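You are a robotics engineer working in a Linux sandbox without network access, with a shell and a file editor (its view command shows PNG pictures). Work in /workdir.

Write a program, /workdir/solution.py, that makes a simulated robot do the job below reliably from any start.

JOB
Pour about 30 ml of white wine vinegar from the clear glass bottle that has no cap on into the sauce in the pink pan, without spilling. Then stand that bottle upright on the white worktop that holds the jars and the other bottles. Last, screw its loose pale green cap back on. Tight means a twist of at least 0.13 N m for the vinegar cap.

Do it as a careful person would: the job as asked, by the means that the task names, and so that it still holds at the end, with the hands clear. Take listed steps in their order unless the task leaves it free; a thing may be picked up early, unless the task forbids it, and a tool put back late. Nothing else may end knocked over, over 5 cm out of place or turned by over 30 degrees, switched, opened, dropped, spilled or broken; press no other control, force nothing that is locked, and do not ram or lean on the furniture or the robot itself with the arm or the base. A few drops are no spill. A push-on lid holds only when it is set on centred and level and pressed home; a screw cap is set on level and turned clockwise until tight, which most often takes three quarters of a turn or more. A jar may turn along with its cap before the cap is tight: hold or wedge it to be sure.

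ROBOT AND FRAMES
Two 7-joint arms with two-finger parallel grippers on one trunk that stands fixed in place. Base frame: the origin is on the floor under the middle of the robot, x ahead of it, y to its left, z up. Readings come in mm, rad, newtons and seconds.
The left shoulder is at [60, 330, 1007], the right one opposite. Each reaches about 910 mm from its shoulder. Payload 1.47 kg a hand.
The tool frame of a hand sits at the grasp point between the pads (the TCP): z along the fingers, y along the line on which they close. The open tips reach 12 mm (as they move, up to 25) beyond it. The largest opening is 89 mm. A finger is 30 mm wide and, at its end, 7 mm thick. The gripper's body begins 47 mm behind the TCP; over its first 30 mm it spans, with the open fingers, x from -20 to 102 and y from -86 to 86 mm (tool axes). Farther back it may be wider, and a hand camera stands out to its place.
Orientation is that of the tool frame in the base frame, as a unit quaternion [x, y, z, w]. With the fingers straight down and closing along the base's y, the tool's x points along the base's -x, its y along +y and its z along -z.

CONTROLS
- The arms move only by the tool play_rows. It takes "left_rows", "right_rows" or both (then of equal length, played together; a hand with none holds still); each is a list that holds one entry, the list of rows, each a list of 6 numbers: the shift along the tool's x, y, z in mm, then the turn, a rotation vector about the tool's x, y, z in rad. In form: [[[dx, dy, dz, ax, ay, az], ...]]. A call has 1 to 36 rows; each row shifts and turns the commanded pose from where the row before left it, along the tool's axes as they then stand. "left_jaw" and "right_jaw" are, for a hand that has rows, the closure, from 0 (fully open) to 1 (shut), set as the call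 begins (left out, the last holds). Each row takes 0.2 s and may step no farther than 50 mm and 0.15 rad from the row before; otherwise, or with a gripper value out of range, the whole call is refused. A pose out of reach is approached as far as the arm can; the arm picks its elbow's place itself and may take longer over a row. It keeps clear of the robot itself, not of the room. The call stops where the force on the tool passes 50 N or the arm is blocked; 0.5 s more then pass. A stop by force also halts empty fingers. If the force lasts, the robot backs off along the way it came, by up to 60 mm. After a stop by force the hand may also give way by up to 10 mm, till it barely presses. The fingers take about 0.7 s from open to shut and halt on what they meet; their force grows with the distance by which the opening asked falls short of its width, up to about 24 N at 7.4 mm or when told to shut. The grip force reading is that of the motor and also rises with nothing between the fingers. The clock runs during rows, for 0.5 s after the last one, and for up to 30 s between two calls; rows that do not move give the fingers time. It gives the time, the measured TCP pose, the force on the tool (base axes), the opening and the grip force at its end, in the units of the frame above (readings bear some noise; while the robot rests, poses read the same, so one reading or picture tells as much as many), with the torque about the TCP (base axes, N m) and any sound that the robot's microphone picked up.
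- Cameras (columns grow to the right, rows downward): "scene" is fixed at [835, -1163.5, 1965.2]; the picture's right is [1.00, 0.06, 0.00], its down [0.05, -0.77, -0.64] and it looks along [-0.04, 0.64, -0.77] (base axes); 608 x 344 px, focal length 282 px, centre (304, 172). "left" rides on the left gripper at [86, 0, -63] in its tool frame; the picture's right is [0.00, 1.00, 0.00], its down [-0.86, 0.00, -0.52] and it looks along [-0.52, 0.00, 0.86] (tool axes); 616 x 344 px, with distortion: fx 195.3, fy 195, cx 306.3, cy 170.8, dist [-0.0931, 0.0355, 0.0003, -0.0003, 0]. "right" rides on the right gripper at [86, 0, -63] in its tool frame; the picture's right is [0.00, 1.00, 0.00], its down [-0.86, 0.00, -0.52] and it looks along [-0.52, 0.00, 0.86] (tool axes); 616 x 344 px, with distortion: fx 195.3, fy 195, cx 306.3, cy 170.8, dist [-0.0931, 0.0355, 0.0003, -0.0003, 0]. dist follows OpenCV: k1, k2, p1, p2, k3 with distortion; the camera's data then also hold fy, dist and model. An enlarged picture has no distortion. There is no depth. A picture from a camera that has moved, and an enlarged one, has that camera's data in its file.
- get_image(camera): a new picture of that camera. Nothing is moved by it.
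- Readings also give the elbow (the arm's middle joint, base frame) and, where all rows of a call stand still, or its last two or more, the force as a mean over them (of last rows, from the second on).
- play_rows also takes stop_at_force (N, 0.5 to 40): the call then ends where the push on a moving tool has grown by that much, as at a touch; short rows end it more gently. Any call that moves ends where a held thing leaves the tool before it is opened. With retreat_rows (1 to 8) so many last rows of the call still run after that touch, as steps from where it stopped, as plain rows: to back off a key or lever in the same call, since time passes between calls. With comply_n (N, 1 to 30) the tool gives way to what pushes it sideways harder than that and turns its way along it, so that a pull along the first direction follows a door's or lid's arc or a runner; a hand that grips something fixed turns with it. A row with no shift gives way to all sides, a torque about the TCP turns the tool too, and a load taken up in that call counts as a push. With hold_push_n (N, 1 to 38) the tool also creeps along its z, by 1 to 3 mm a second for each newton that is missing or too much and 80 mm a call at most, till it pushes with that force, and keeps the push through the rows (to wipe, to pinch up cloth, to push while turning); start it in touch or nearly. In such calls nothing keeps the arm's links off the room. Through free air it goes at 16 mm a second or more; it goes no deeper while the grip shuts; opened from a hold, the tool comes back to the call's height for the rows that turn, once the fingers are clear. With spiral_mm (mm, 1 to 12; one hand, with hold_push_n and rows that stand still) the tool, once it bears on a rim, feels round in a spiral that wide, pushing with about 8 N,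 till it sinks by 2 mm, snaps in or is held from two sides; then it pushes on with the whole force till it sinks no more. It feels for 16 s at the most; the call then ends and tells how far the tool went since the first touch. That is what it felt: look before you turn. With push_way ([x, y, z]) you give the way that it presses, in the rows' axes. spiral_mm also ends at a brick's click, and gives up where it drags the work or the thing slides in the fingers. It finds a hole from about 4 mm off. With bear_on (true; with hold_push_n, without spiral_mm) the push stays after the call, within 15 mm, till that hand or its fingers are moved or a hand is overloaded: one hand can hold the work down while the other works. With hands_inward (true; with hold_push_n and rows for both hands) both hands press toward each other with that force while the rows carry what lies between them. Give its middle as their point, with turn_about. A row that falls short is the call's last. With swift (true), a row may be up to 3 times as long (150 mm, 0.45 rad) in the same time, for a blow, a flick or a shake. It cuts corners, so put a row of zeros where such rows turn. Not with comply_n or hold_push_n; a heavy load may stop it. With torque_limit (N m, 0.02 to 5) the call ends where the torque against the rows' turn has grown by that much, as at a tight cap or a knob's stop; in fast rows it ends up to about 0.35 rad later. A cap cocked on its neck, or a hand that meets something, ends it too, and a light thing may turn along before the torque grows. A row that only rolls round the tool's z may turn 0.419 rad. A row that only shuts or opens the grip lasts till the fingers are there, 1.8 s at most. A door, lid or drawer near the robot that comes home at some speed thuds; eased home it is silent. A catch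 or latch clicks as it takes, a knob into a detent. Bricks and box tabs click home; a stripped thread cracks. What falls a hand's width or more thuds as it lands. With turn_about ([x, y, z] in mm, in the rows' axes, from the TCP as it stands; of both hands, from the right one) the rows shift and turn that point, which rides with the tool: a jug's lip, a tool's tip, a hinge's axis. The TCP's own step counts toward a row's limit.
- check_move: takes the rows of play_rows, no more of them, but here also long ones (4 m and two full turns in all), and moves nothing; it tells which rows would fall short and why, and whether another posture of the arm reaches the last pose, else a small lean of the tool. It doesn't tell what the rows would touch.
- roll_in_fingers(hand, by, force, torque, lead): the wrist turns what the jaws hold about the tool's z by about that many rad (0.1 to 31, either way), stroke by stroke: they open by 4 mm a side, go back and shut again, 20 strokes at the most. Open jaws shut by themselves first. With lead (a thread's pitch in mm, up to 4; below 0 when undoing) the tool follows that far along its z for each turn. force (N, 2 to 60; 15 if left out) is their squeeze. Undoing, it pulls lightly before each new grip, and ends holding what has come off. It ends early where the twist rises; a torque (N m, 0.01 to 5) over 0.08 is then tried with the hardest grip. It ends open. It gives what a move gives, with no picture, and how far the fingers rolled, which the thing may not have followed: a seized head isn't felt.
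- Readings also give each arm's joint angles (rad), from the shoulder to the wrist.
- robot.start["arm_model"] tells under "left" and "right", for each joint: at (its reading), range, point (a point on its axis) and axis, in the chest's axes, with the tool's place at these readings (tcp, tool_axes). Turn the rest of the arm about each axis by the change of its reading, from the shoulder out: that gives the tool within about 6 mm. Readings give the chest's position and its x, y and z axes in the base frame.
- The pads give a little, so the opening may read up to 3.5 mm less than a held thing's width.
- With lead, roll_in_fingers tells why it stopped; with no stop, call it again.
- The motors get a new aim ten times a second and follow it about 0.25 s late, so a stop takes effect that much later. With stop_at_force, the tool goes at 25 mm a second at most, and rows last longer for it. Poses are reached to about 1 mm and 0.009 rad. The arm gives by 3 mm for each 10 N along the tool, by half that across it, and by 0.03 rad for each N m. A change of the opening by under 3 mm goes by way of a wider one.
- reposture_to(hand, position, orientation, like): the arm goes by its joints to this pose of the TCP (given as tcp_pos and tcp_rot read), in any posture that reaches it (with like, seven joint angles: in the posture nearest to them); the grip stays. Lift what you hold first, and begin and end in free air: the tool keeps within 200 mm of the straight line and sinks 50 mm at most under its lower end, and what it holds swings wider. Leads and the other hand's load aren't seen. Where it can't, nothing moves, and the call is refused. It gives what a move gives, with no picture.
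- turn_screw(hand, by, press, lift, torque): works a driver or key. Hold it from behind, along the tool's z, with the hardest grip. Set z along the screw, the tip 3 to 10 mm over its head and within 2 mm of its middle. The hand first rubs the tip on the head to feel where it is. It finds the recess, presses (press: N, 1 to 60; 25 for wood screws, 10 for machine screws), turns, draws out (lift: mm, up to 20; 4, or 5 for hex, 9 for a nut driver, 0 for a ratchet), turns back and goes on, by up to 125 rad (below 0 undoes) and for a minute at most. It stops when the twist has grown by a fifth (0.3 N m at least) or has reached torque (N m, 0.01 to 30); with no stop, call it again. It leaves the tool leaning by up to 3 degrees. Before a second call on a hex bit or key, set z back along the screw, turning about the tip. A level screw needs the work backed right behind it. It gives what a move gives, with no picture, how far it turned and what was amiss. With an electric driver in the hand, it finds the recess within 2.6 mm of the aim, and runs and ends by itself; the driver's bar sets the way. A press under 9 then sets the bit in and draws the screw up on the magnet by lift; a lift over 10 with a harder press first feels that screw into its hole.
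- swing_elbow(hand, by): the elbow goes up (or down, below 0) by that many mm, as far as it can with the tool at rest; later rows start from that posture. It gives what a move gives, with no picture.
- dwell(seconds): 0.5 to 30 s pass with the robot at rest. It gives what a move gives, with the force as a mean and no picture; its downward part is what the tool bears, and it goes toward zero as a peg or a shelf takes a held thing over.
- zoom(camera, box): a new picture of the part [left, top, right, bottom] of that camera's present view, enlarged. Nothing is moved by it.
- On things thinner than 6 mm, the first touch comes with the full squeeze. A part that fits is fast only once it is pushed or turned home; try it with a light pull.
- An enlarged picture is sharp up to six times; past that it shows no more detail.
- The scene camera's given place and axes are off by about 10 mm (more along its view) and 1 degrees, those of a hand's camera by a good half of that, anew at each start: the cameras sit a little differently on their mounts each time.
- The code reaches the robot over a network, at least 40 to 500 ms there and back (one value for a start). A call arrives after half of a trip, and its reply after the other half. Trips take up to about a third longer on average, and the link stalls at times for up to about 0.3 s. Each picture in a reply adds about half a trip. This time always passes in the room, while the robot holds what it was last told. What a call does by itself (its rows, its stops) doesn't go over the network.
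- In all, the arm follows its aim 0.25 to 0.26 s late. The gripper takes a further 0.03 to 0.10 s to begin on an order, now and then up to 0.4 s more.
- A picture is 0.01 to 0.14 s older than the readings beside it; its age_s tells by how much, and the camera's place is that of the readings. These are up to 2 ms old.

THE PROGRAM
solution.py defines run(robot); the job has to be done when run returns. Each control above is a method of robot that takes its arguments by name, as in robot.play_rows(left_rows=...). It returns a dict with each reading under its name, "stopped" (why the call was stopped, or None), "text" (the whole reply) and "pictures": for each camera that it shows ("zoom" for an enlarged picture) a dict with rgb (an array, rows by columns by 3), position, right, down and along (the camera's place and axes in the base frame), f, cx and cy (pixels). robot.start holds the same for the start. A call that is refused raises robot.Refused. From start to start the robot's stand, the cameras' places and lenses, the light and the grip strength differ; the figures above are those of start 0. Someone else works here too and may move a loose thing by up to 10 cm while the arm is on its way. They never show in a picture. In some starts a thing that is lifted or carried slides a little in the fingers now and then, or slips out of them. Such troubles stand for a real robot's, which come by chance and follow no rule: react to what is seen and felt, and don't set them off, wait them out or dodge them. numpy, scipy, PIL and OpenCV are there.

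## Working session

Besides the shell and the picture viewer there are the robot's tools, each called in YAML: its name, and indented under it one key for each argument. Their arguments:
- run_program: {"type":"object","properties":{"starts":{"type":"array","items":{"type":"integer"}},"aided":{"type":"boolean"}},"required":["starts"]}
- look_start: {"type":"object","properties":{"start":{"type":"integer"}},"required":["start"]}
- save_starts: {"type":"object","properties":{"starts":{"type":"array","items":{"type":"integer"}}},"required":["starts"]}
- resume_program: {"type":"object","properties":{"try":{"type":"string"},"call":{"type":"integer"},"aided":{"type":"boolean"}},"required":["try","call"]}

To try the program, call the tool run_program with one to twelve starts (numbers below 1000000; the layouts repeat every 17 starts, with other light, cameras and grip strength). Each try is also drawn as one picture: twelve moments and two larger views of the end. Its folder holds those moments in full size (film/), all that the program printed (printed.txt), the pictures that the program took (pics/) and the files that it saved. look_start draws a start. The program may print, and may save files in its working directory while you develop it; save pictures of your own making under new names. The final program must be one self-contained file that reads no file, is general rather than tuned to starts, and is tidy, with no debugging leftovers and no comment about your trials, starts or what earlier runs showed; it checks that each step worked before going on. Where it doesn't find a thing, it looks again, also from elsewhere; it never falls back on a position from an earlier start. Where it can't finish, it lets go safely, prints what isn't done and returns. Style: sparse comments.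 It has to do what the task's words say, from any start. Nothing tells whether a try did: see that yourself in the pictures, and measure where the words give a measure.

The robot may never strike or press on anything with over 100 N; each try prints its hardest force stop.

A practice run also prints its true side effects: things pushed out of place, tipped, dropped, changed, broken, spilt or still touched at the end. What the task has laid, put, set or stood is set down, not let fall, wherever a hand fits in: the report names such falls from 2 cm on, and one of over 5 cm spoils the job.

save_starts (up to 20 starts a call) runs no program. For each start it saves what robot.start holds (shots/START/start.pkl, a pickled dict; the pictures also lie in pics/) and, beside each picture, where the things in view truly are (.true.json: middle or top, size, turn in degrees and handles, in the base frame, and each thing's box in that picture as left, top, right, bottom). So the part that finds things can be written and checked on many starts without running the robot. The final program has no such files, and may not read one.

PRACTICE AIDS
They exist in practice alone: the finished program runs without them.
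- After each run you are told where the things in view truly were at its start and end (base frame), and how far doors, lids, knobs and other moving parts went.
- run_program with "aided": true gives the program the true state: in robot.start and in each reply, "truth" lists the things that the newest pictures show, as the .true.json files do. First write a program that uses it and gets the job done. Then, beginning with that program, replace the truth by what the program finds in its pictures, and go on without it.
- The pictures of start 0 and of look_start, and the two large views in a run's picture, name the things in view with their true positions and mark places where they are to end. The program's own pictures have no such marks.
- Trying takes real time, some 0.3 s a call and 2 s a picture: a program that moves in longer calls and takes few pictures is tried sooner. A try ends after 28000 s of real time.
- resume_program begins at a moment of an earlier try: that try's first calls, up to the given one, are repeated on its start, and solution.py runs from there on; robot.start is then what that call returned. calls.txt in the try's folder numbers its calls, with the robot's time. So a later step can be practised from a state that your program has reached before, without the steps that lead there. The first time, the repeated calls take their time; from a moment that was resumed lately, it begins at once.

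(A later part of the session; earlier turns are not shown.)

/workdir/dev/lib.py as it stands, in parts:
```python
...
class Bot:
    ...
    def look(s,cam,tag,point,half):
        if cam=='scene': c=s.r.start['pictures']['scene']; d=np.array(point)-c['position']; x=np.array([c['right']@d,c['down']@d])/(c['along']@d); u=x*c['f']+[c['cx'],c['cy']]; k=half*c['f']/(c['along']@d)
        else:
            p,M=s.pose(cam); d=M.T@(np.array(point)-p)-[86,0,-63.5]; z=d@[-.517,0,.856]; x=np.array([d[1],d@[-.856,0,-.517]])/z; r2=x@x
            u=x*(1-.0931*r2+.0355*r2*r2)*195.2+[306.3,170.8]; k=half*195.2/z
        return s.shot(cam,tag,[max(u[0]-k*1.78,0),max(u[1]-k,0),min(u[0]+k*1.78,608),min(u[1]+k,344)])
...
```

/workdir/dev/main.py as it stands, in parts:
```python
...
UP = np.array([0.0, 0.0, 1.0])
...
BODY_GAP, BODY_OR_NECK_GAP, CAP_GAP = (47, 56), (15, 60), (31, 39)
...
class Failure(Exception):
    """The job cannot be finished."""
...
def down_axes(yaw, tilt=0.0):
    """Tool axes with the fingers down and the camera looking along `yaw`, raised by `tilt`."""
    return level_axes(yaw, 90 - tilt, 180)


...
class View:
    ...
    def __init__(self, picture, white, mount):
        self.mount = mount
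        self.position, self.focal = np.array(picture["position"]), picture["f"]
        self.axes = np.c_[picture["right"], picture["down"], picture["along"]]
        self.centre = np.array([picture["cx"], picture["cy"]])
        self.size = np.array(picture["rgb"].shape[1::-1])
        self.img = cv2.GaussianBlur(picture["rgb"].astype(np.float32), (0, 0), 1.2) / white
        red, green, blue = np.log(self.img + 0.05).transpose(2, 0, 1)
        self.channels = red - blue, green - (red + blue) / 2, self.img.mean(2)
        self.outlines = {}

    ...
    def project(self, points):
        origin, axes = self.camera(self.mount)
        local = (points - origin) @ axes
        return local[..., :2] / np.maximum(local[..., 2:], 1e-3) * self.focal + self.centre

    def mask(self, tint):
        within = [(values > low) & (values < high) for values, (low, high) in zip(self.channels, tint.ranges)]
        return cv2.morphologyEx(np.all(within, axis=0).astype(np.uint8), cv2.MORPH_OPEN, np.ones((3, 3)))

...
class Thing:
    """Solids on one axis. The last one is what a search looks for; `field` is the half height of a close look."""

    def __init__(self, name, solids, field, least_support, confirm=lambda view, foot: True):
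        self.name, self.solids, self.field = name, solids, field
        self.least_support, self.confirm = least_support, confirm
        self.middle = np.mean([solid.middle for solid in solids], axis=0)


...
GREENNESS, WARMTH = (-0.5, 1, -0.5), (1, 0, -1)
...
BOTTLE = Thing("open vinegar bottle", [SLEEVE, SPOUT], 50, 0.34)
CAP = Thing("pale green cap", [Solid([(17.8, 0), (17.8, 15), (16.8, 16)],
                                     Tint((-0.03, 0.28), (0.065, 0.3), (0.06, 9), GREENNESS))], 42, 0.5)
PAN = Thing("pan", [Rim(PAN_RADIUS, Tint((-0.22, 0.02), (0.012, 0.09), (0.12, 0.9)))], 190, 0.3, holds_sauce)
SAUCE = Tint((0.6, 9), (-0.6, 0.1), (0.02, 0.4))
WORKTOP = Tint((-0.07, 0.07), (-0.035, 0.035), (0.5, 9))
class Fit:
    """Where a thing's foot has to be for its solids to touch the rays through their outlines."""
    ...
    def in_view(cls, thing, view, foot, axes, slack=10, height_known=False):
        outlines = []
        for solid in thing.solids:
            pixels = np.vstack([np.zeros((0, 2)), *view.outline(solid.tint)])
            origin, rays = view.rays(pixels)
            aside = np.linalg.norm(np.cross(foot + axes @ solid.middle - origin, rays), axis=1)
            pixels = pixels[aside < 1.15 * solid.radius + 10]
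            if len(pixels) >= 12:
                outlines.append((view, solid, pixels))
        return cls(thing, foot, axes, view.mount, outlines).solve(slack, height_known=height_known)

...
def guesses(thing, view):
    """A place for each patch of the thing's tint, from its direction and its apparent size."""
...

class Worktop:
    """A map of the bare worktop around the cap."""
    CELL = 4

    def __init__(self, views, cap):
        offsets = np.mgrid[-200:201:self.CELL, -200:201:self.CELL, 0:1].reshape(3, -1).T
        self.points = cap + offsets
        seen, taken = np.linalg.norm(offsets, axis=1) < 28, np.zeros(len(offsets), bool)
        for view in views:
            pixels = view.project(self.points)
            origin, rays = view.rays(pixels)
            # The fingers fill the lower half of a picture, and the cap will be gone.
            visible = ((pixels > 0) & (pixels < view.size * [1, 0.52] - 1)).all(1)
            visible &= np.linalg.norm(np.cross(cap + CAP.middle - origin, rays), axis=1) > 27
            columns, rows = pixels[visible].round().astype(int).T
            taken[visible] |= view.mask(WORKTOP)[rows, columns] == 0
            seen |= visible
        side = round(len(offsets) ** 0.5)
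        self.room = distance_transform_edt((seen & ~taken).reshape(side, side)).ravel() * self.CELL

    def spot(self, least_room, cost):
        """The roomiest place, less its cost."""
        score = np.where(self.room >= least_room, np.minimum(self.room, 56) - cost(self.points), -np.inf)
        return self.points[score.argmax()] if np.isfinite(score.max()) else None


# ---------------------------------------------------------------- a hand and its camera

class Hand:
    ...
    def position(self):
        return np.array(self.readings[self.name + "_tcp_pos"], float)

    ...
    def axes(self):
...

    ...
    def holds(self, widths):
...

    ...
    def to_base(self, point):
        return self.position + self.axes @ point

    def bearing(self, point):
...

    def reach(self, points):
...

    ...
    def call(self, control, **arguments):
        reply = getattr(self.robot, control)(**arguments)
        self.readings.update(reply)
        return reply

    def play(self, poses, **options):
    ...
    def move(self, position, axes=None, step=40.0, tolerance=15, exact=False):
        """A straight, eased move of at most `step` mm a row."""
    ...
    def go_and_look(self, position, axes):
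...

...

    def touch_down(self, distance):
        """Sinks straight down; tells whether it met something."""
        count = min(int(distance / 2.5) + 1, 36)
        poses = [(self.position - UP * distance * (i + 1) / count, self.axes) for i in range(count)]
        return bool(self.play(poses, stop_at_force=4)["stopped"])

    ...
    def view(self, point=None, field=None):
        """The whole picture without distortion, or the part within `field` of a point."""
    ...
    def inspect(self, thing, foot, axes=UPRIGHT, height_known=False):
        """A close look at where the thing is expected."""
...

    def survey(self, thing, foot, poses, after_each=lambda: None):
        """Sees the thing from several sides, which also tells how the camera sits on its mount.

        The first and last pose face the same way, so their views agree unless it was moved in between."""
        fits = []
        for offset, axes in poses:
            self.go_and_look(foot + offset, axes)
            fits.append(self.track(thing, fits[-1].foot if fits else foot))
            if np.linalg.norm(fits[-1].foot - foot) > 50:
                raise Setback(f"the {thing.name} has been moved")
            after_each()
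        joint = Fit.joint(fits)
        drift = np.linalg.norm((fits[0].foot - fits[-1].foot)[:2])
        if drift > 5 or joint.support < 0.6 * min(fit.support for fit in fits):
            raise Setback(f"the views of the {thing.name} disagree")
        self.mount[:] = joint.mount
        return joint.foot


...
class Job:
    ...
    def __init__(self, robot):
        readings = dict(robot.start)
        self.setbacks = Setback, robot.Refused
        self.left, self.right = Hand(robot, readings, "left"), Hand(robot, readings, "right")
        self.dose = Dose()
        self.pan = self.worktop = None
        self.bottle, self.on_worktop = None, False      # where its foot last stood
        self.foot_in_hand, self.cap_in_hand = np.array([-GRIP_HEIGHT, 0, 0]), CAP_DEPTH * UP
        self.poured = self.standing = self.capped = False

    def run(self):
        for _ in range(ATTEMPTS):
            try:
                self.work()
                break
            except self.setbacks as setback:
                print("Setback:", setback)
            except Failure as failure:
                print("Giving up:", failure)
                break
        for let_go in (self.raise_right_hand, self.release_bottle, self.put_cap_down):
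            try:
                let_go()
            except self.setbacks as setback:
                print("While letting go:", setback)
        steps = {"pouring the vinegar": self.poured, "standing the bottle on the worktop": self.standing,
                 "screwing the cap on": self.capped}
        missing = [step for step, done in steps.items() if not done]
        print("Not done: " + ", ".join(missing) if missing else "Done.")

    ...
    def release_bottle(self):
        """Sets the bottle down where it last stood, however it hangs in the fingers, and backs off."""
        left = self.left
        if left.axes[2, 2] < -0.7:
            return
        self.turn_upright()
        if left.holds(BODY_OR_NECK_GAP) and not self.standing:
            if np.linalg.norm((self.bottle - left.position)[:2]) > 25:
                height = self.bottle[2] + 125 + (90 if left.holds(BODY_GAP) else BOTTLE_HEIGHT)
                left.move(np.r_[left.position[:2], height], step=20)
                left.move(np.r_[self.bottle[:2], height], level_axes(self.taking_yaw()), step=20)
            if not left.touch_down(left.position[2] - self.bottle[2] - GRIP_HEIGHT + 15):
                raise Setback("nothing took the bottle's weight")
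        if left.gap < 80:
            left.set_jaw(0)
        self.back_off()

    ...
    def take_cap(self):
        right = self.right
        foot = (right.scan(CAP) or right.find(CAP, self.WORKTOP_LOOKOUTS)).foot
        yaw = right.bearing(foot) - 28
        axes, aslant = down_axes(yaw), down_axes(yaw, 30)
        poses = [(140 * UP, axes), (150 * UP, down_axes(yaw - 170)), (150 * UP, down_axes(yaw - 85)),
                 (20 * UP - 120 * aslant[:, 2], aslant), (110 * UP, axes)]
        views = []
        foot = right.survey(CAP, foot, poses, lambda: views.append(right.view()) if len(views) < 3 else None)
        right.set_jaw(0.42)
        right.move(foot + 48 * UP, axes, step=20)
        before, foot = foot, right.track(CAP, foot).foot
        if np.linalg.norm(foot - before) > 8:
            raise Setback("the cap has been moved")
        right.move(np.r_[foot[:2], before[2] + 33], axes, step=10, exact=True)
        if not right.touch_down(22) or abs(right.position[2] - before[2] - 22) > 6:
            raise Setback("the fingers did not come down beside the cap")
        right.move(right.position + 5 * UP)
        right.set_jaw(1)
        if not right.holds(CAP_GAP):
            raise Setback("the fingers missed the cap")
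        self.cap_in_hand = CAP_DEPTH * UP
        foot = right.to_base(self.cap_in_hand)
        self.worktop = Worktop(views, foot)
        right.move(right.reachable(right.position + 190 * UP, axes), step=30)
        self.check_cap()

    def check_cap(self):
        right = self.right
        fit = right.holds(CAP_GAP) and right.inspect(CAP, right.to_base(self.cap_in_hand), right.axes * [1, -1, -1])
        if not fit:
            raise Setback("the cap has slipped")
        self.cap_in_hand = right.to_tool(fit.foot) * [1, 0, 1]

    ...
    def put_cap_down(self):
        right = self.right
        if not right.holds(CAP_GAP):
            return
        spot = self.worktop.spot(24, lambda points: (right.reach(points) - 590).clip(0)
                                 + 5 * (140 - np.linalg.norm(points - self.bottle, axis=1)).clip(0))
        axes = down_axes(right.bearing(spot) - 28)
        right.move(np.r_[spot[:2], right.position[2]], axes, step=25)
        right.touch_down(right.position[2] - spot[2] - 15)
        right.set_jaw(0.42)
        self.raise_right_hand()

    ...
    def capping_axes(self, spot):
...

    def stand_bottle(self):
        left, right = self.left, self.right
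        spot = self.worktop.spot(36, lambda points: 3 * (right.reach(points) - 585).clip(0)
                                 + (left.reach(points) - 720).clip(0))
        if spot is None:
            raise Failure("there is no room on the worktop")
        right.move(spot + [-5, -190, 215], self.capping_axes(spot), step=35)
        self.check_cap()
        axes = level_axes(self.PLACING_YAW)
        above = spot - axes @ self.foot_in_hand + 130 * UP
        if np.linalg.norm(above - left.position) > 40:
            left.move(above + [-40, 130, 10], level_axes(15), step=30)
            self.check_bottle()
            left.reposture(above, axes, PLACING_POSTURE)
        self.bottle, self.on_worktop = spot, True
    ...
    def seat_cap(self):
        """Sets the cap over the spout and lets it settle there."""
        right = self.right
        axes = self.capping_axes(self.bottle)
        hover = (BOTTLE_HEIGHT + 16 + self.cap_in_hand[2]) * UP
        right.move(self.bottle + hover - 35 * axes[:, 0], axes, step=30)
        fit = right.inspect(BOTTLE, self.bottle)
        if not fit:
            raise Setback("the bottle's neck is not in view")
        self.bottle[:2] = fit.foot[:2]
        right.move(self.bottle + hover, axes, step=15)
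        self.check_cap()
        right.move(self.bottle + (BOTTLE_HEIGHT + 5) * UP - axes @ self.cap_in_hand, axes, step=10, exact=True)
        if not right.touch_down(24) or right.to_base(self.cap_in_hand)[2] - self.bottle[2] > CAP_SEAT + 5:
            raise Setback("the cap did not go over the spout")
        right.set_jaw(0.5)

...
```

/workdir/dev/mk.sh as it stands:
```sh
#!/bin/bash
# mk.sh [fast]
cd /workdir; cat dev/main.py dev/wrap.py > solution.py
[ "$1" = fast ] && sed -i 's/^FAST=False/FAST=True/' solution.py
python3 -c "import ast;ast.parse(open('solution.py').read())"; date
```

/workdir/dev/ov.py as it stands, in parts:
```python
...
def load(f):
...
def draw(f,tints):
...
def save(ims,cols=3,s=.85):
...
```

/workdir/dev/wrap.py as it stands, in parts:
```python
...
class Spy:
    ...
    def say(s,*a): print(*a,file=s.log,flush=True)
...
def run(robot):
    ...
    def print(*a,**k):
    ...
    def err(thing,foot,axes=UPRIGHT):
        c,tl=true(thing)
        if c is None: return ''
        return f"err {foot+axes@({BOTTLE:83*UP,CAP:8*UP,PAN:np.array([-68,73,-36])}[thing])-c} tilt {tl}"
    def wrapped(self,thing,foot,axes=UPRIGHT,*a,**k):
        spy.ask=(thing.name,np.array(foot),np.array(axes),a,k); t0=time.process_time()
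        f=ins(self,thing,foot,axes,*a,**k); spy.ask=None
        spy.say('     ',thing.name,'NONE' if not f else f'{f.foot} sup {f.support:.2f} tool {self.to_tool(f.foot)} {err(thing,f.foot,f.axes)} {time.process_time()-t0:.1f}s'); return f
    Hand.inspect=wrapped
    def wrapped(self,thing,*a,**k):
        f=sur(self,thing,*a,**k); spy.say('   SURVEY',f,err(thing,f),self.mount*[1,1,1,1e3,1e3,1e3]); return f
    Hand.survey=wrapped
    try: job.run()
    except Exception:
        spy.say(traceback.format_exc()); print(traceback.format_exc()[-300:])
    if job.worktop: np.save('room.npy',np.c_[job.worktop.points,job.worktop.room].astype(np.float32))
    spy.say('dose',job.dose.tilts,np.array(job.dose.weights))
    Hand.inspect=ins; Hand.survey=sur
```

```bash
cd /workdir; cat > dev/st.py <<'EOF'
import sys,glob,re,collections,numpy as np
np.set_printoptions(precision=1,suppress=True,linewidth=200)
D=collections.defaultdict(list)
for pat in sys.argv[1:]:
  for d in sorted(glob.glob('/workdir/runs/'+pat+'_start*')):
    where=None
    for l in open(d+'/log.txt'):
        m=re.match(r'\d+ pic (\d+) (\S+)',l)
        if m: n,where=m.groups(); where=where.replace('>inspect>view','').replace('>bottle_sits_well',''); continue
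        m=re.match(r'\s+(\D+?) \[.*?\] sup (\S+) tool \[(.*?)\] err \[(.*?)\]',l)
        if m: D[where+' '+m[1].split()[-1]].append((float(m[2]),np.array(m[4].split(),float),d.split('/')[-1]+'/p%02d'%int(n)))
        elif 'NONE' in l: print('NONE',d[-12:],n,where)
        m=re.match(r'\s+SURVEY \[(.*?)\] err \[(.*?)\] tilt \S+ \[(.*?)\]',l)
        if m: D['SURVEY '+where[:9]].append((0,np.array(m[2].split(),float),d.split('/')[-1]))
for k,v in D.items():
    s=np.array([x[0] for x in v]); e=np.array([x[1] for x in v]); w=np.linalg.norm(e-np.median(e,0),axis=1).argmax()
    print(f'{k[-62:]:62s} n{len(v):3d} sup {s.min():.2f}/{np.median(s):.2f} mean {e.mean(0)} sd {e.std(0)} worst {e[w]} {v[w][2]} low {v[s.argmin()][2]}')
EOF
python3 dev/st.py 012; grep -h "rolled" runs/012_*/log.txt | cut -c1-200;  grep -h "check_cap" -A1 runs/012_*/log.txt | grep sup | cut -c22-120
```

```text
lift_bottle>grip_bottle>survey_stove>find>scan bottle          n  8 sup 0.70/0.76 mean [-2.4  4.3  6.9] sd [3.9 1.2 2.8] worst [5.  3.5 3.8] 012_start23/p02 low 012_start4/p02
lift_bottle>grip_bottle>survey_stove>scan pan                  n  8 sup 0.91/0.93 mean [-5.1  4.1 -3.3] sd [3.8 2.4 3.4] worst [ 3.9  0.8 -7.1] 012_start23/p04 low 012_start23/p04
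lift_bottle>grip_bottle>survey_stove>survey>track bottle       n 32 sup 0.66/0.70 mean [-0.5 -1.3  4.7] sd [3.2 3.8 3.1] worst [ 6.6  4.1 -0. ] 012_start23/p06 low 012_start14/p07
SURVEY lift_bott                                               n  8 sup 0.00/0.00 mean [0.2 0.2 0.6] sd [0.5 0.6 0.4] worst [-0.2 -0.6  1.4] 012_start34 low 012_start10
lift_bottle>grip_bottle bottle                                 n  9 sup 0.63/0.69 mean [-0.7 -0.8  0.5] sd [1.2 1.6 0.6] worst [-3.  -3.6  1.6] 012_start34/p09 low 012_start23/p09
lift_bottle>grip_bottle>track bottle                           n 27 sup 0.62/0.80 mean [-0.3 -0.3 -1.3] sd [1.8 1.8 0.8] worst [-3.8 -3.6 -1.8] 012_start34/p10 low 012_start23/p11
lift_bottle>check_bottle bottle                                n  9 sup 0.53/0.65 mean [1.4 1.3 0.2] sd [0.7 0.9 0.7] worst [ 1.9 -0.7  1.4] 012_start17/p13 low 012_start4/p13
pour>check_pan pan                                             n  8 sup 0.51/0.58 mean [-11.3  -2.4   1.8] sd [5.4 5.5 1. ] worst [-19.2 -12.    2.5] 012_start10/p14 low 012_start34/p14
pour>check_bottle bottle                                       n 24 sup 0.56/0.71 mean [1.8 1.6 0.4] sd [0.8 0.7 0.8] worst [-0.1  1.1 -1.1] 012_start34/p15 low 012_start34/p17
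lift_bottle bottle                                             n 17 sup 0.64/0.71 mean [ 1.6  1.2 -0.2] sd [0.8 0.8 0.7] worst [ 2.2 -0.6  1.9] 012_start17/p14 low 012_start25/p18
take_cap>scan cap                                              n  8 sup 1.08/1.09 mean [-1.5 -0.3  2.1] sd [4.1 3.  5. ] worst [ 2.6 -5.1 -6. ] 012_start10/p20 low 012_start10/p20
take_cap>survey>track cap                                      n 40 sup 1.03/1.10 mean [-1.   0.2  2. ] sd [4.4 3.8 3.7] worst [-9.4  1.7  4.3] 012_start23/p27 low 012_start25/p28
SURVEY take_cap>                                               n  8 sup 0.00/0.00 mean [-0.1 -0.2  0.7] sd [0.2 0.1 0.2] worst [ 0.3 -0.4  1.2] 012_start25 low 012_start10
take_cap>track cap                                             n  8 sup 1.08/1.10 mean [-0.  -0.2  0.8] sd [0.2 0.3 0.2] worst [-0.2 -0.8  0.9] 012_start17/p35 low 012_start12/p29
take_cap>check_cap cap                                         n  8 sup 0.71/0.85 mean [-1.   0.   1.1] sd [1.6 0.7 1.4] worst [-4.8 -0.5  4.4] 012_start17/p36 low 012_start4/p30
stand_bottle>check_cap cap                                     n  8 sup 0.66/0.77 mean [0.  0.6 1. ] sd [0.5 1.  1.1] worst [1.1 2.8 3.6] 012_start17/p38 low 012_start17/p38
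stand_bottle>check_bottle bottle                               n 32 sup 0.61/0.68 mean [ 2.1  0.7 -0.4] sd [1.1 0.6 0.9] worst [-0.4  0.7 -0.6] 012_start14/p35 low 012_start23/p34
stand_bottle>track bottle                                      n  8 sup 0.63/0.67 mean [ 2.7  0.6 -0. ] sd [1.1 0.5 0.9] worst [ 1.   1.1 -1.8] 012_start34/p36 low 012_start17/p42
screw_cap>seat_cap bottle                                      n  8 sup 0.55/0.58 mean [-0.3  0.9  2.3] sd [0.4 0.4 0.5] worst [0.4 1.6 1.4] 012_start12/p38 low 012_start12/p38
screw_cap>seat_cap>check_cap cap                               n  8 sup 0.75/0.82 mean [-0.3  0.3  0.8] sd [0.6 0.5 0.3] worst [0.3 1.5 1.2] 012_start12/p39 low 012_start12/p39
screw_cap cap                                                  n  8 sup 1.07/1.11 mean [0.2 0.4 1. ] sd [0.7 0.5 0.5] worst [1.1 0.4 2.1] 012_start10/p40 low 012_start4/p40
98 188.8 screw_cap r [ 579.7  -63.6 1091.6]  52.5 0.1 [ 0.7  0.4 -0.3  1.1  0.1  1.6 -0.1]  ['fingers rolled: 5.131', 'strokes: 4', 'stopped: the twist at the wrist rose to the torque asked for']
94 229.0 screw_cap r [ 558.5 -161.5 1088.4]  53.4 0.0 [ 0.9  0.2 -0.7  1.5  0.1  1.5 -2.3]  ['fingers rolled: 4.485', 'strokes: 5', 'stopped: the twist at the wrist rose to the torque asked for']
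95 187.1 screw_cap r [ 603.6 -160.7 1091.9]  53.2 0.0 [ 0.7  0.4 -0.5  1.2  0.2  1.6 -0.5]  ['fingers rolled: 4.677', 'strokes: 4', 'stopped: the twist at the wrist rose to the torque asked for']
112 219.0 screw_cap r [ 603.3 -115.2 1092.3]  52.5 0.1 [ 0.7  0.5 -0.5  1.1  0.2  1.6 -0.2]  ['fingers rolled: 4.695', 'strokes: 4', 'stopped: the twist at the wrist rose to the torque asked for']
96 227.7 screw_cap r [ 602.3 -116.1 1092. ]  53.1 0.0 [ 0.5  0.4 -0.2  1.1  0.1  1.6 -1.6]  ['fingers rolled: 4.695', 'strokes: 5', 'stopped: the twist at the wrist rose to the torque asked for']
98 214.5 screw_cap r [ 569.   -82.4 1089.9]  53.4 0.1 [ 0.7  0.4 -0.4  1.2  0.1  1.6 -0.1]  ['fingers rolled: 4.695', 'strokes: 4', 'stopped: the twist at the wrist rose to the torque asked for']
101 195.1 screw_cap r [ 564.8  -38.6 1088.9]  53.5 0.0 [ 0.7  0.4 -0.3  1.1  0.1  1.6 -0.4]  ['fingers rolled: 4.677', 'strokes: 4', 'stopped: the twist at the wrist rose to the torque asked for']
96 218.4 screw_cap r [ 582.3  -79.6 1090.3]  52.0 0.1 [ 0.7  0.4 -0.3  1.2  0.1  1.6 -0.4]  ['fingers rolled: 4.695', 'strokes: 4', 'stopped: the twist at the wrist rose to the torque asked for']
[ 530.7  -50.  1100.3] sup 0.77 tool [-1.5  0.  27.5] err [0.7 0.1 0.3] tilt 0 0.8s
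[ 577.1 -255.8 1100.1] sup 0.84 tool [-1.5 -0.3 24.2] err [0.1 0.2 0.1] tilt 1 0.5s
[ 578.7  -64.9 1090.5] sup 0.90 tool [-0.7 -0.6 23.7] err [-0.3  0.1  0.5] tilt 0 0.7s
[ 579.2  -98.4 1100.3] sup 0.90 tool [ 1.5  0.3 26.7] err [-0.8  0.6  0.3] tilt 0 0.6s
[ 556.  -347.7 1098.3] sup 0.77 tool [ 1.9  0.3 26.4] err [0.  1.2 1.3] tilt 0 0.3s
[ 558.3 -158.4 1091.2] sup 0.75 tool [ 2.4  0.4 26.4] err [0.3 1.5 1.2] tilt 0 0.5s
[ 577.6 -102.  1101.8] sup 0.84 tool [ 0.3 -1.3 25.3] err [-0.3 -1.   1.8] tilt 0 0.7s
[ 593.5 -352.  1099.2] sup 0.78 tool [-0.4 -0.6 26.2] err [-0.5  0.   0.2] tilt 0 0.3s
[ 603.  -159.8 1093.1] sup 0.80 tool [-0.6 -0.7 25.7] err [-1.   0.1  1.1] tilt 0 1.0s
[ 577.2  -53.5 1105.4] sup 0.78 tool [ 3.7 -0.6 23. ] err [-4.8 -0.5  4.4] tilt 0 0.8s
[ 597.1 -304.2 1101.6] sup 0.66 tool [ 1.2  0.5 23.2] err [1.1 2.8 3.6] tilt 0 0.4s
[ 599.6 -115.1 1090.8] sup 0.87 tool [-1.5 -1.3 25.8] err [-1.4 -0.1  0.8] tilt 0 0.8s
[ 579.6  -52.7 1099.8] sup 0.86 tool [ 0.1 -0.2 27.4] err [-0.4 -0.6 -0.2] tilt 0 0.7s
[ 599.6 -303.8 1098.7] sup 0.77 tool [ 0.7 -0.1 26.8] err [-0.4  0.1  0.7] tilt 0 0.4s
[ 602.8 -114.4 1092.8] sup 0.75 tool [ 0.9 -0.1 26.7] err [-0.2  0.6  0.8] tilt 0 0.6s
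[ 578.7  -96.2 1102.1] sup 0.87 tool [-0.2 -0.4 26. ] err [-0.4 -0.2  1.1] tilt 0 0.4s
[ 567.5 -272.4 1096.6] sup 0.76 tool [-0.4  0.4 26.4] err [0.5 0.6 1.6] tilt 0 0.3s
[ 569.2  -81.8 1090.1] sup 0.79 tool [ 0.2  0.3 26.2] err [0.2 0.3 1.1] tilt 0 0.7s
[ 579.   -51.3 1098.9] sup 0.86 tool [ 1.3  0.1 27.2] err [-0.   0.7 -0.1] tilt 0 0.8s
[ 558.5 -226.6 1100.7] sup 0.78 tool [ 1.5  0.  26.2] err [-0.5  0.4  0.7] tilt 0 0.3s
[ 566.2  -36.1 1090.4] sup 0.86 tool [ 1.7 -0.8 26.7] err [ 0.1 -0.1  0.4] tilt 0 0.9s
[ 529.1  -47.8 1100.9] sup 0.71 tool [ 1.6  1.4 26.3] err [-2.   1.1  0.9] tilt 0 0.8s
[ 580.6 -269.5 1098.2] sup 0.75 tool [-0.1 -0.3 26.9] err [-0.3 -0.5  0.2] tilt 1 0.4s
[ 582.   -78.6 1090.5] sup 0.84 tool [-0.3 -0.2 27. ] err [-0.1  0.3  0.5] tilt 0 0.8s
```

```bash
cd /workdir; cat > dev/t6.py <<'EOF'
import sys; sys.path.insert(0,'/workdir/dev')
from ov import *
from main import *
np.set_printoptions(precision=1,suppress=True,linewidth=200)
TH={t.name:t for t in (BOTTLE,CAP,PAN)}
ims=[]
for f in sys.argv[1:]:
    p,v=load(f); name,foot,axes,a,k=p['ask']; th=TH[name]
    im=draw(f,[s.tint for s in th.solids])
    places = [foot] + [place for place in guesses(th, v) if np.linalg.norm(place - foot) < 2 * th.field]
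    fits=[Fit.in_view(th,v,pl,axes,sl) for pl in places[:4] for sl in (3,10)]
    print(f,[(round(float(F.support),2),(F.foot-foot).round(1).tolist()) for F in fits])
    F=max(fits,key=lambda f:f.support)
    for _,_,px in F.outlines:
        for x,y in px: cv2.circle(im,(int(round(x)),int(round(y))),1,(0,255,255),-1)
    ims.append(im[:,130:490])
save(ims,4,1.1)
EOF
rm -f pics/m.png; python3 dev/t6.py 012_start17/p36 012_start17/p38 012_start17/p45 012_start4/p30 012_start12/p39 012_start17/p44 012_start12/p38 012_start10/p40
```

```text
012_start17/p36 [(0.77, [-3.6, -0.7, 4.5]), (0.78, [-3.7, -0.7, 4.5]), (0.73, [-7.5, -0.6, 7.3]), (0.78, [-3.7, -0.7, 4.5]), (0.15, [63.5, -27.3, -53.0]), (0.4, [-3.2, -0.8, 4.4])]
012_start17/p38 [(0.66, [0.3, -2.5, -0.3]), (0.65, [0.7, -0.9, 1.6])]
012_start17/p45 [(0.87, [-1.4, -2.6, -2.5]), (0.87, [-1.4, -2.6, -2.5]), (0.61, [-0.9, 8.9, 13.0]), (0.6, [-0.9, 8.6, 12.5]), (0.19, [0.8, 1.3, -92.4]), (0.17, [-6.2, 62.3, 5.4])]
012_start4/p30 [(0.67, [0.2, -0.4, -0.0]), (0.69, [0.6, 0.0, -0.4]), (0.71, [-1.7, 1.4, 1.2]), (0.68, [0.6, 0.1, -0.4])]
012_start12/p39 [(0.75, [0.5, 0.5, -0.0]), (0.66, [1.6, 10.0, 13.2]), (0.49, [2.6, 13.2, 17.5]), (0.67, [1.6, 9.9, 13.3])]
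012_start17/p44 [(0.58, [-5.4, 0.7, 1.5]), (0.58, [-5.4, 0.7, 1.5]), (0.58, [-5.4, 0.7, 1.5]), (0.58, [-5.4, 0.7, 1.5]), (0.0, [3.2, 58.2, 113.5]), (0.0, [3.7, 57.9, 113.6])]
012_start12/p38 [(0.55, [-2.0, 0.4, 2.3]), (0.55, [-2.0, 0.4, 2.3]), (0.55, [-2.0, 0.4, 2.3]), (0.55, [-2.0, 0.4, 2.3])]
012_start10/p40 [(1.14, [0.2, 0.2, -0.2]), (1.14, [0.2, 0.2, -0.2]), (0.37, [25.7, 11.9, 29.7]), (1.35, [1.5, 0.8, 1.2])]
```

View /workdir/pics/m.png

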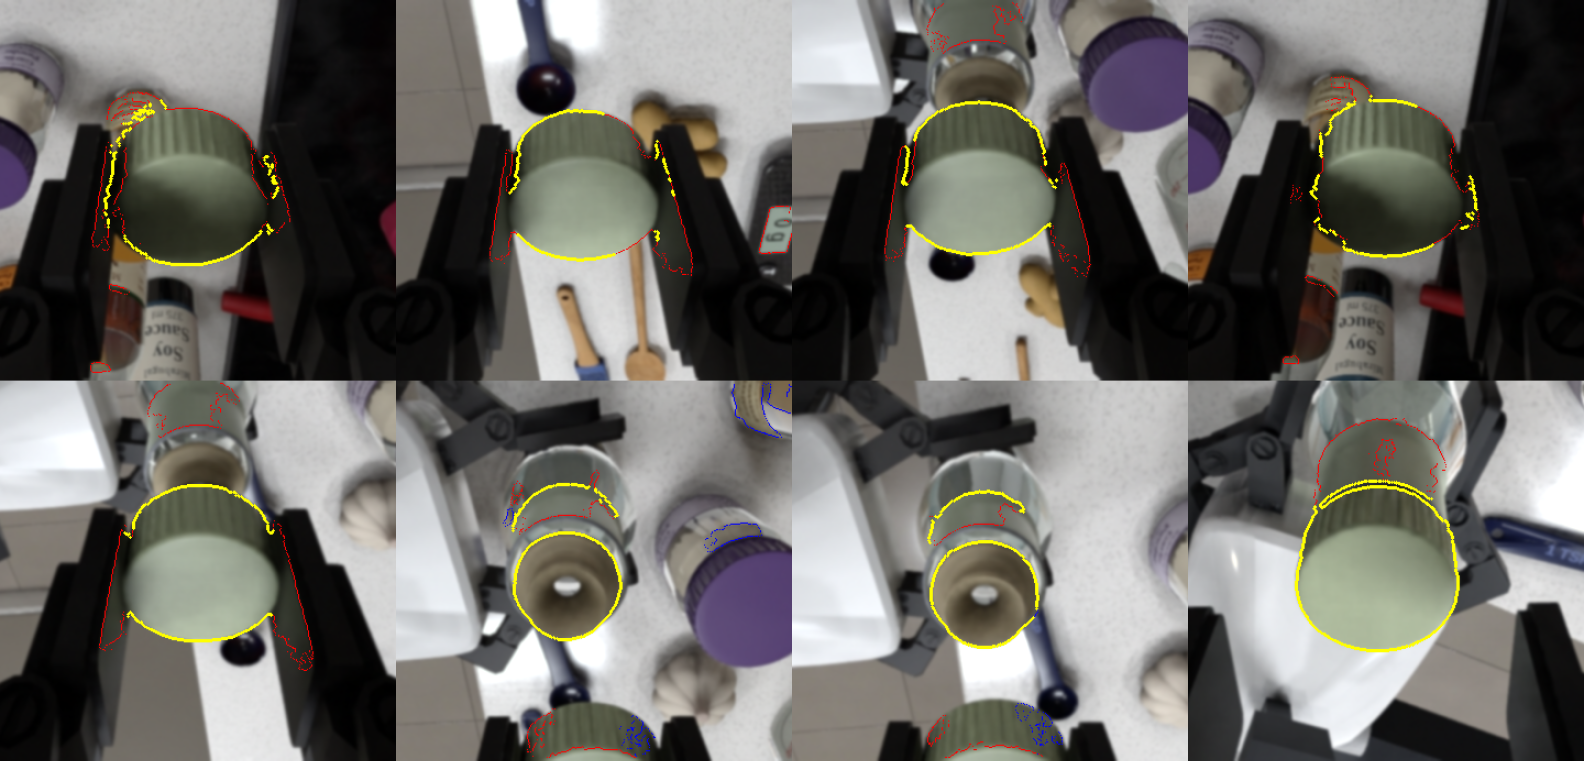

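```bash
cd /workdir; sed -n '100,112p' runs/012_start17/calls.txt; cat > solution.py <<'EOF'
import numpy as np
def run(robot):
    r=robot.start
    print(r['right_tcp_pos'],r['left_force'],r['right_force'])
    r=robot.play_rows(right_rows=[[[0,0,2.4,0,0,0]]*10],stop_at_force=4)
    print(r['text'])
    r=robot.get_image(camera='left'); r=robot.get_image(camera='right')
EOF
```

```text
100 176.2 s zoom
101 178.2 s play_rows
102 179.9 s play_rows
103 179.9 s zoom
104 183.5 s play_rows
105 183.6 s zoom
106 186.3 s play_rows
107 186.4 s zoom
108 188.1 s play_rows
109 190.1 s play_rows
110 191.0 s play_rows
111 191.8 s play_rows
112 219.0 s roll_in_fingers
```

resume_program:
  try: "012_start17"
  call: 108
  aided: true

```text
start 17: the program ran to its end; ended at 190 s after 3 calls; force stops 0; side effects: vinegar is still touched; vinegar/cap is still touched; picture: runs/013_start17/film.png
truly, at the start (base frame, mm): vinegar bottle middle [442.0, 172.0, 998.0], turned -59.0 degrees; saute pan middle [617.0, 318.0, 950.0], turned -139.0 degrees; second worktop top [838.0, -433.0, 910.0], turned -90.0 degrees; vinegar cap middle [580.0, -50.0, 918.0], turned -90.0 degrees
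truly, at the end (base frame, mm): vinegar bottle middle [601.0, -115.0, 993.0], turned -100.0 degrees; saute pan middle [617.0, 318.0, 950.0], turned -139.0 degrees; second worktop top [838.0, -433.0, 910.0], turned -90.0 degrees; vinegar cap middle [601.0, -115.0, 1074.0], turned 162.0 degrees; garlic powder lid middle [680.0, -155.0, 1002.0], turned -102.0 degrees; garlic powder jar middle [680.0, -155.0, 958.0], turned -102.0 degrees; ground ginger jar middle [710.0, -75.0, 965.0], turned -82.0 degrees; ground ginger lid middle [710.0, -75.0, 1016.0], turned -82.0 degrees; teaspoon measure middle [584.0, -209.0, 913.0], turned -78.0 degrees; garlic bulb middle [680.0, -255.0, 936.0], turned -90.0 degrees; maple syrup bottle middle [825.0, -100.0, 1001.0], turned -80.0 degrees; maple syrup cap middle [825.0, -100.0, 1088.0], turned -80.0 degrees; tablespoon measure middle [570.0, -348.0, 914.0], turned -85.0 degrees; measuring jug middle [790.0, -320.0, 982.0], turned -110.0 degrees; second top drawer middle [776.0, -218.0, 788.0], slid to 0.0 (shut 0.0, open 475.0); empty chilli paste tub middle [925.0, -185.0, 933.0], turned -70.0 degrees
truly, parts that move: rear right burner knob turns from 0 (shut) to 160 (open) degrees: 0 at the start, 0 to 0 on the way, 0 at the end; front right burner knob turns from 0 (shut) to 160 (open) degrees: 0 at the start, 0 to 0 on the way, 0 at the end; oven knob turns from 0 (shut) to 240 (open) degrees: 0 at the start, 0 to 0 on the way, 0 at the end; second top drawer slides from 0 (shut) to 475 (open) mm: 0 at the start, 0 to 0 on the way, 0 at the end
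[602.2, -112.1, 1107.8] [0.2, -0.8, -0.3] [0.9, -1.2, 0.0]
time_s: 189.6
left_tcp_pos: [606.8, -114.5, 979.0]
left_tcp_rot: [0.71, 0.032, 0.703, -0.029]
left_force: [0.3, 0.3, 1.0]
left_ft_torque: [-0.07, 0.07, 0.03]
left_finger_gap: 50.7
left_finger_force: 27.6
left_joint angles: [1.623, 0.834, -0.916, 1.709, -1.559, 0.737, 2.491]
left_elbow: [91.9, 89.1, 1181.0]
right_tcp_pos: [601.2, -113.7, 1092.5]
right_tcp_rot: [0.728, 0.686, -0.001, 0.001]
right_force: [0.1, -1.7, -0.1]
right_ft_torque: [-0.02, 0.04, 0.0]
right_finger_gap: 35.1
right_finger_force: 28.1
right_joint angles: [0.801, 0.48, -0.642, 1.122, 0.278, 1.623, -1.281]
right_elbow: [201.9, -226.0, 1248.1]
right joints allow a turn about the tool's z of: [4.538, -1.92]
chest position: [-0.2, 0.1, 1006.9]
chest axes: [[1.0, 0.0, 0.0], [0.0, 1.0, 0.0], [0.0, 0.0, 1.0]]
stopped in row 9 (right hand): the force on the tool changed by as much as was asked; the commanded pose now lies on the row's line, as far along as the tool got
```

```bash
cd /workdir; python3 - <<'EOF'
s=open('dev/main.py').read()
def rep(a,b,n=1):
    global s
    assert s.count(a)==n,(a,s.count(a))
    s=s.replace(a,b)
rep('''        self.img = cv2.GaussianBlur(picture["rgb"].astype(np.float32), (0, 0), 1.2) / white
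''','''        smooth = cv2.GaussianBlur(picture["rgb"].astype(np.float32), (0, 0), 1.2)
        self.img, self.glare = smooth / white, smooth.max(2) > 245
''')
rep('''    """Solids on one axis. The last one is what a search looks for; `field` is the half height of a close look."""

    def __init__(self, name, solids, field, least_support, confirm=lambda view, foot: True):
        self.name, self.solids, self.field = name, solids, field
''','''    """Solids on one axis; a search looks for the last one.

    `field` is the half height of a close look. Only outlines within `half_width` of the axis, along y, count."""

    def __init__(self, name, solids, field, least_support, half_width=np.inf, confirm=lambda view, foot: True):
        self.name, self.solids, self.field, self.half_width = name, solids, field, half_width
''')
rep('''(0.06, 9), GREENNESS))], 42, 0.5)
''','''(0.06, 9), GREENNESS))], 42, 0.5)
HELD_CAP = Thing(CAP.name, CAP.solids, 42, 0.28, half_width=14)      # the pads reflect its green
''')
rep("190, 0.3, holds_sauce)","190, 0.3,\n            confirm=holds_sauce)")
rep('''            aside = np.linalg.norm(np.cross(foot + axes @ solid.middle - origin, rays), axis=1)
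            pixels = pixels[aside < 1.15 * solid.radius + 10]
''','''            sight = foot + axes @ solid.middle - origin
            aside = (rays @ sight)[:, None] * rays - sight
            pixels = pixels[(np.linalg.norm(aside, axis=1) < 1.15 * solid.radius + 10)
                            & (np.abs(aside @ axes[:, 1]) < thing.half_width)]
''')
a=s.index('class Worktop:'); b=s.index('# ---------------------------------------------------------------- a hand')
s=s[:a]+'''def bare_spot(view, centre, least_room, cost):
    """The roomiest place, less its cost, on the bare worktop around `centre`."""
    bare = cv2.morphologyEx(view.mask(WORKTOP) | view.glare, cv2.MORPH_CLOSE, np.ones((3, 3)))
    bare[len(bare) // 2:] = 0       # the fingers and what they hold
    points = centre + np.mgrid[-200:201:4, -200:201:4, 0:1][..., 0].transpose(1, 2, 0)
    free = map_coordinates(bare, view.project(points).transpose(2, 0, 1)[::-1], order=0)
    room = 4 * distance_transform_edt(np.pad(free, 1))[1:-1, 1:-1]
    score = np.where(room >= least_room, np.minimum(room, 56) - cost(points), -np.inf)
    return points.reshape(-1, 3)[score.argmax()] if np.isfinite(score.max()) else None


'''+s[b:]
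rep("poses, after_each=lambda: None):","poses):")
rep("            after_each()\n","")
rep('''        views = []
        foot = right.survey(CAP, foot, poses, lambda: views.append(right.view()) if len(views) < 3 else None)
''','''        foot = right.survey(CAP, foot, poses)
''')
rep('''        foot = right.to_base(self.cap_in_hand)
        self.worktop = Worktop(views, foot)
''','''        if self.worktop is None:
            self.worktop = right.to_base(self.cap_in_hand)
''')
rep('''        self.pan = self.worktop = None
        self.bottle, self.on_worktop = None, False      # where its foot last stood
''','''        self.pan = None                                 # the middle of its rim
        self.worktop = None                             # where the cap first lay
        self.bottle, self.on_worktop = None, False      # where its foot last stood
''')
rep("fit = right.holds(CAP_GAP) and right.inspect(CAP, right.to_base(self.cap_in_hand), right.axes * [1, -1, -1])",
    "axes = right.axes * [1, -1, -1]\n        fit = right.holds(CAP_GAP) and right.inspect(HELD_CAP, right.to_base(self.cap_in_hand), axes)")
a=s.index('        spot = self.worktop.spot(24'); b=s.index('        axes = down_axes(right.bearing(spot) - 28)')
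s=s[:a]+'''        spot = self.find_room(24, lambda points: np.where(
            np.linalg.norm(points - self.bottle, axis=-1) < 140, np.inf, (right.reach(points) - 580).clip(0)))
'''+s[b:]
rep('''    def stand_bottle(self):
        left, right = self.left, self.right
        spot = self.worktop.spot(36, lambda points: 3 * (right.reach(points) - 585).clip(0)
                                 + (left.reach(points) - 720).clip(0))
        if spot is None:
            raise Failure("there is no room on the worktop")
''','''    def find_room(self, least_room, cost):
        """Looks along the worktop from over it, where its white front cannot be taken for its top."""
        right = self.right
        for aside in (-40, -200, 80, -360):
            centre = self.worktop + [0, aside, 0]
            right.go_and_look(centre + 215 * UP, self.capping_axes(centre))
            spot = bare_spot(right.view(), centre, least_room,
                             lambda points: np.where(right.reach(points) < 598, cost(points), np.inf))
            if spot is not None:
                return spot
        raise Failure("there is no room on the worktop")

    def stand_bottle(self):
        left, right = self.left, self.right
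        spot = self.find_room(36, lambda points: 2 * (right.reach(points) - 585).clip(0)
                              + (left.reach(points) - 720).clip(0))
''')
rep("fit = right.inspect(BOTTLE, self.bottle)\n","fit = right.inspect(BOTTLE, self.bottle, height_known=True)\n")
rep('''    def touch_down(self, distance):
        """Sinks straight down; tells whether it met something."""
        count = min(int(distance / 2.5) + 1, 36)''','''    def touch_down(self, distance):
        """Sinks straight down; tells whether it met something."""
        count = min(int(distance / 1.5) + 1, 36)''')
rep('''            except self.setbacks as setback:
                print("While letting go:", setback)''','''            except (Failure, *self.setbacks) as trouble:
                print("While letting go:", trouble)''')
rep('''                left.move(np.r_[left.position[:2], height], step=20)''','''                left.move(np.r_[left.position[:2], height], step=20)''')
open('dev/main.py','w').write(s)
w=open('dev/wrap.py').read()
w=w.replace("    if job.worktop: np.save('room.npy',np.c_[job.worktop.points,job.worktop.room].astype(np.float32))\n","")
w=w.replace("CAP:8*UP,","CAP:8*UP,HELD_CAP:8*UP,")
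w=w.replace("spy.ask=(thing.name,","spy.ask=('held' if thing is HELD_CAP else thing.name,")
w=w.replace("""            return r
""","""                if 'passed' in r['text'] or 'blocked' in r['text'] or 'sound' in r['text']: s.say('!!!!!',r['text'])
            return r
""")
open('dev/wrap.py','w').write(w)
EOF
cat > dev/t7.py <<'EOF'
import sys,glob; sys.path.insert(0,'/workdir/dev')
from ov import *
from main import *
np.set_printoptions(precision=1,suppress=True,linewidth=200)
E=[]
for f in sorted(glob.glob('/workdir/runs/012_start*/p??.pkl')):
    p=pickle.load(open(f,'rb'))
    if 'check_cap' not in p['where']: continue
    p,v=load(f); name,foot,axes,a,k=p['ask']; th=HELD_CAP
    T=np.array([t for t in p['truth'] if t['name']=='vinegar cap'][0]['centre'])-8*UP
    places = [foot] + [place for place in guesses(th, v) if np.linalg.norm(place - foot) < 2 * th.field]
    fits=sorted([Fit.in_view(th,v,pl,axes,sl) for pl in places[:4] for sl in (3,10)],key=lambda f:-f.support)
    far=[F for F in fits if np.linalg.norm(F.foot-T)>4]
    print(f[-20:],round(fits[0].support,2),(fits[0].foot-T)@axes,'false',far and (round(float(far[0].support),2),(far[0].foot-T).round().tolist())); E.append((fits[0].foot-T)@axes)
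print(np.mean(E,0),np.std(E,0))
EOF
python3 dev/t7.py
```

```text
/012_start10/p30.pkl 0.7 [-0.8  0.   0.2] false []
/012_start10/p32.pkl 0.56 [ 0.4 -0.   0.2] false []
/012_start10/p39.pkl 0.75 [-0.1  0.2  0.3] false (0.17, [-2.0, -21.0, -126.0])
/012_start12/p30.pkl 0.7 [ 0.9 -0.5  0.4] false []
/012_start12/p32.pkl 0.57 [1.3 0.1 1.4] false []
/012_start12/p39.pkl 0.75 [ 1.5 -0.2  1.2] false (0.37, [-0.0, 18.0, 23.0])
/012_start14/p30.pkl 0.67 [-0.4  0.6  1. ] false []
/012_start14/p32.pkl 0.58 [-0.   0.5  0.2] false []
/012_start14/p39.pkl 0.78 [0.  1.  1.1] false (0.24, [-6.0, -2.0, -67.0])
/012_start17/p36.pkl 0.68 [0.2 1.1 1.3] false (0.55, [-6.0, -1.0, 5.0])
/012_start17/p38.pkl 0.59 [-0.   0.9  1. ] false []
/012_start17/p45.pkl 0.76 [-0.1  1.4  0.9] false (0.33, [-1.0, 11.0, 15.0])
/012_start23/p30.pkl 0.69 [ 0.3  0.7 -0.3] false (0.35, [-12.0, -2.0, 16.0])
/012_start23/p32.pkl 0.58 [0.2 0.1 0.7] false []
/012_start23/p39.pkl 0.72 [ 0.5 -0.   0.6] false (0.6, [2.0, 4.0, 4.0])
/012_start25/p30.pkl 0.61 [0.5 0.2 1.2] false (0.48, [-6.0, 1.0, 5.0])
/012_start25/p32.pkl 0.57 [ 0.7 -0.5  1.6] false []
/012_start25/p39.pkl 0.69 [ 0.3 -0.1  1.2] false (0.32, [-5.0, 29.0, 36.0])
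/012_start34/p30.pkl 0.7 [ 0.1 -0.6  0.1] false []
/012_start34/p32.pkl 0.56 [0.4 0.4 0.7] false []
/012_start34/p39.pkl 0.69 [ 1.1 -1.   1.5] false (0.17, [-2.0, -27.0, -129.0])
s/012_start4/p30.pkl 0.6 [0.6 0.9 0.2] false (0.39, [-7.0, -1.0, 5.0])
s/012_start4/p32.pkl 0.58 [-0.6  0.4  0.1] false []
s/012_start4/p39.pkl 0.72 [0.4 0.1 0.6] false (0.39, [-1.0, 16.0, 21.0])
[0.3 0.2 0.7] [0.5 0.6 0.5]
```

```bash
cd /workdir; dev/mk.sh fast
```

```text
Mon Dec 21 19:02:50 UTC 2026
```

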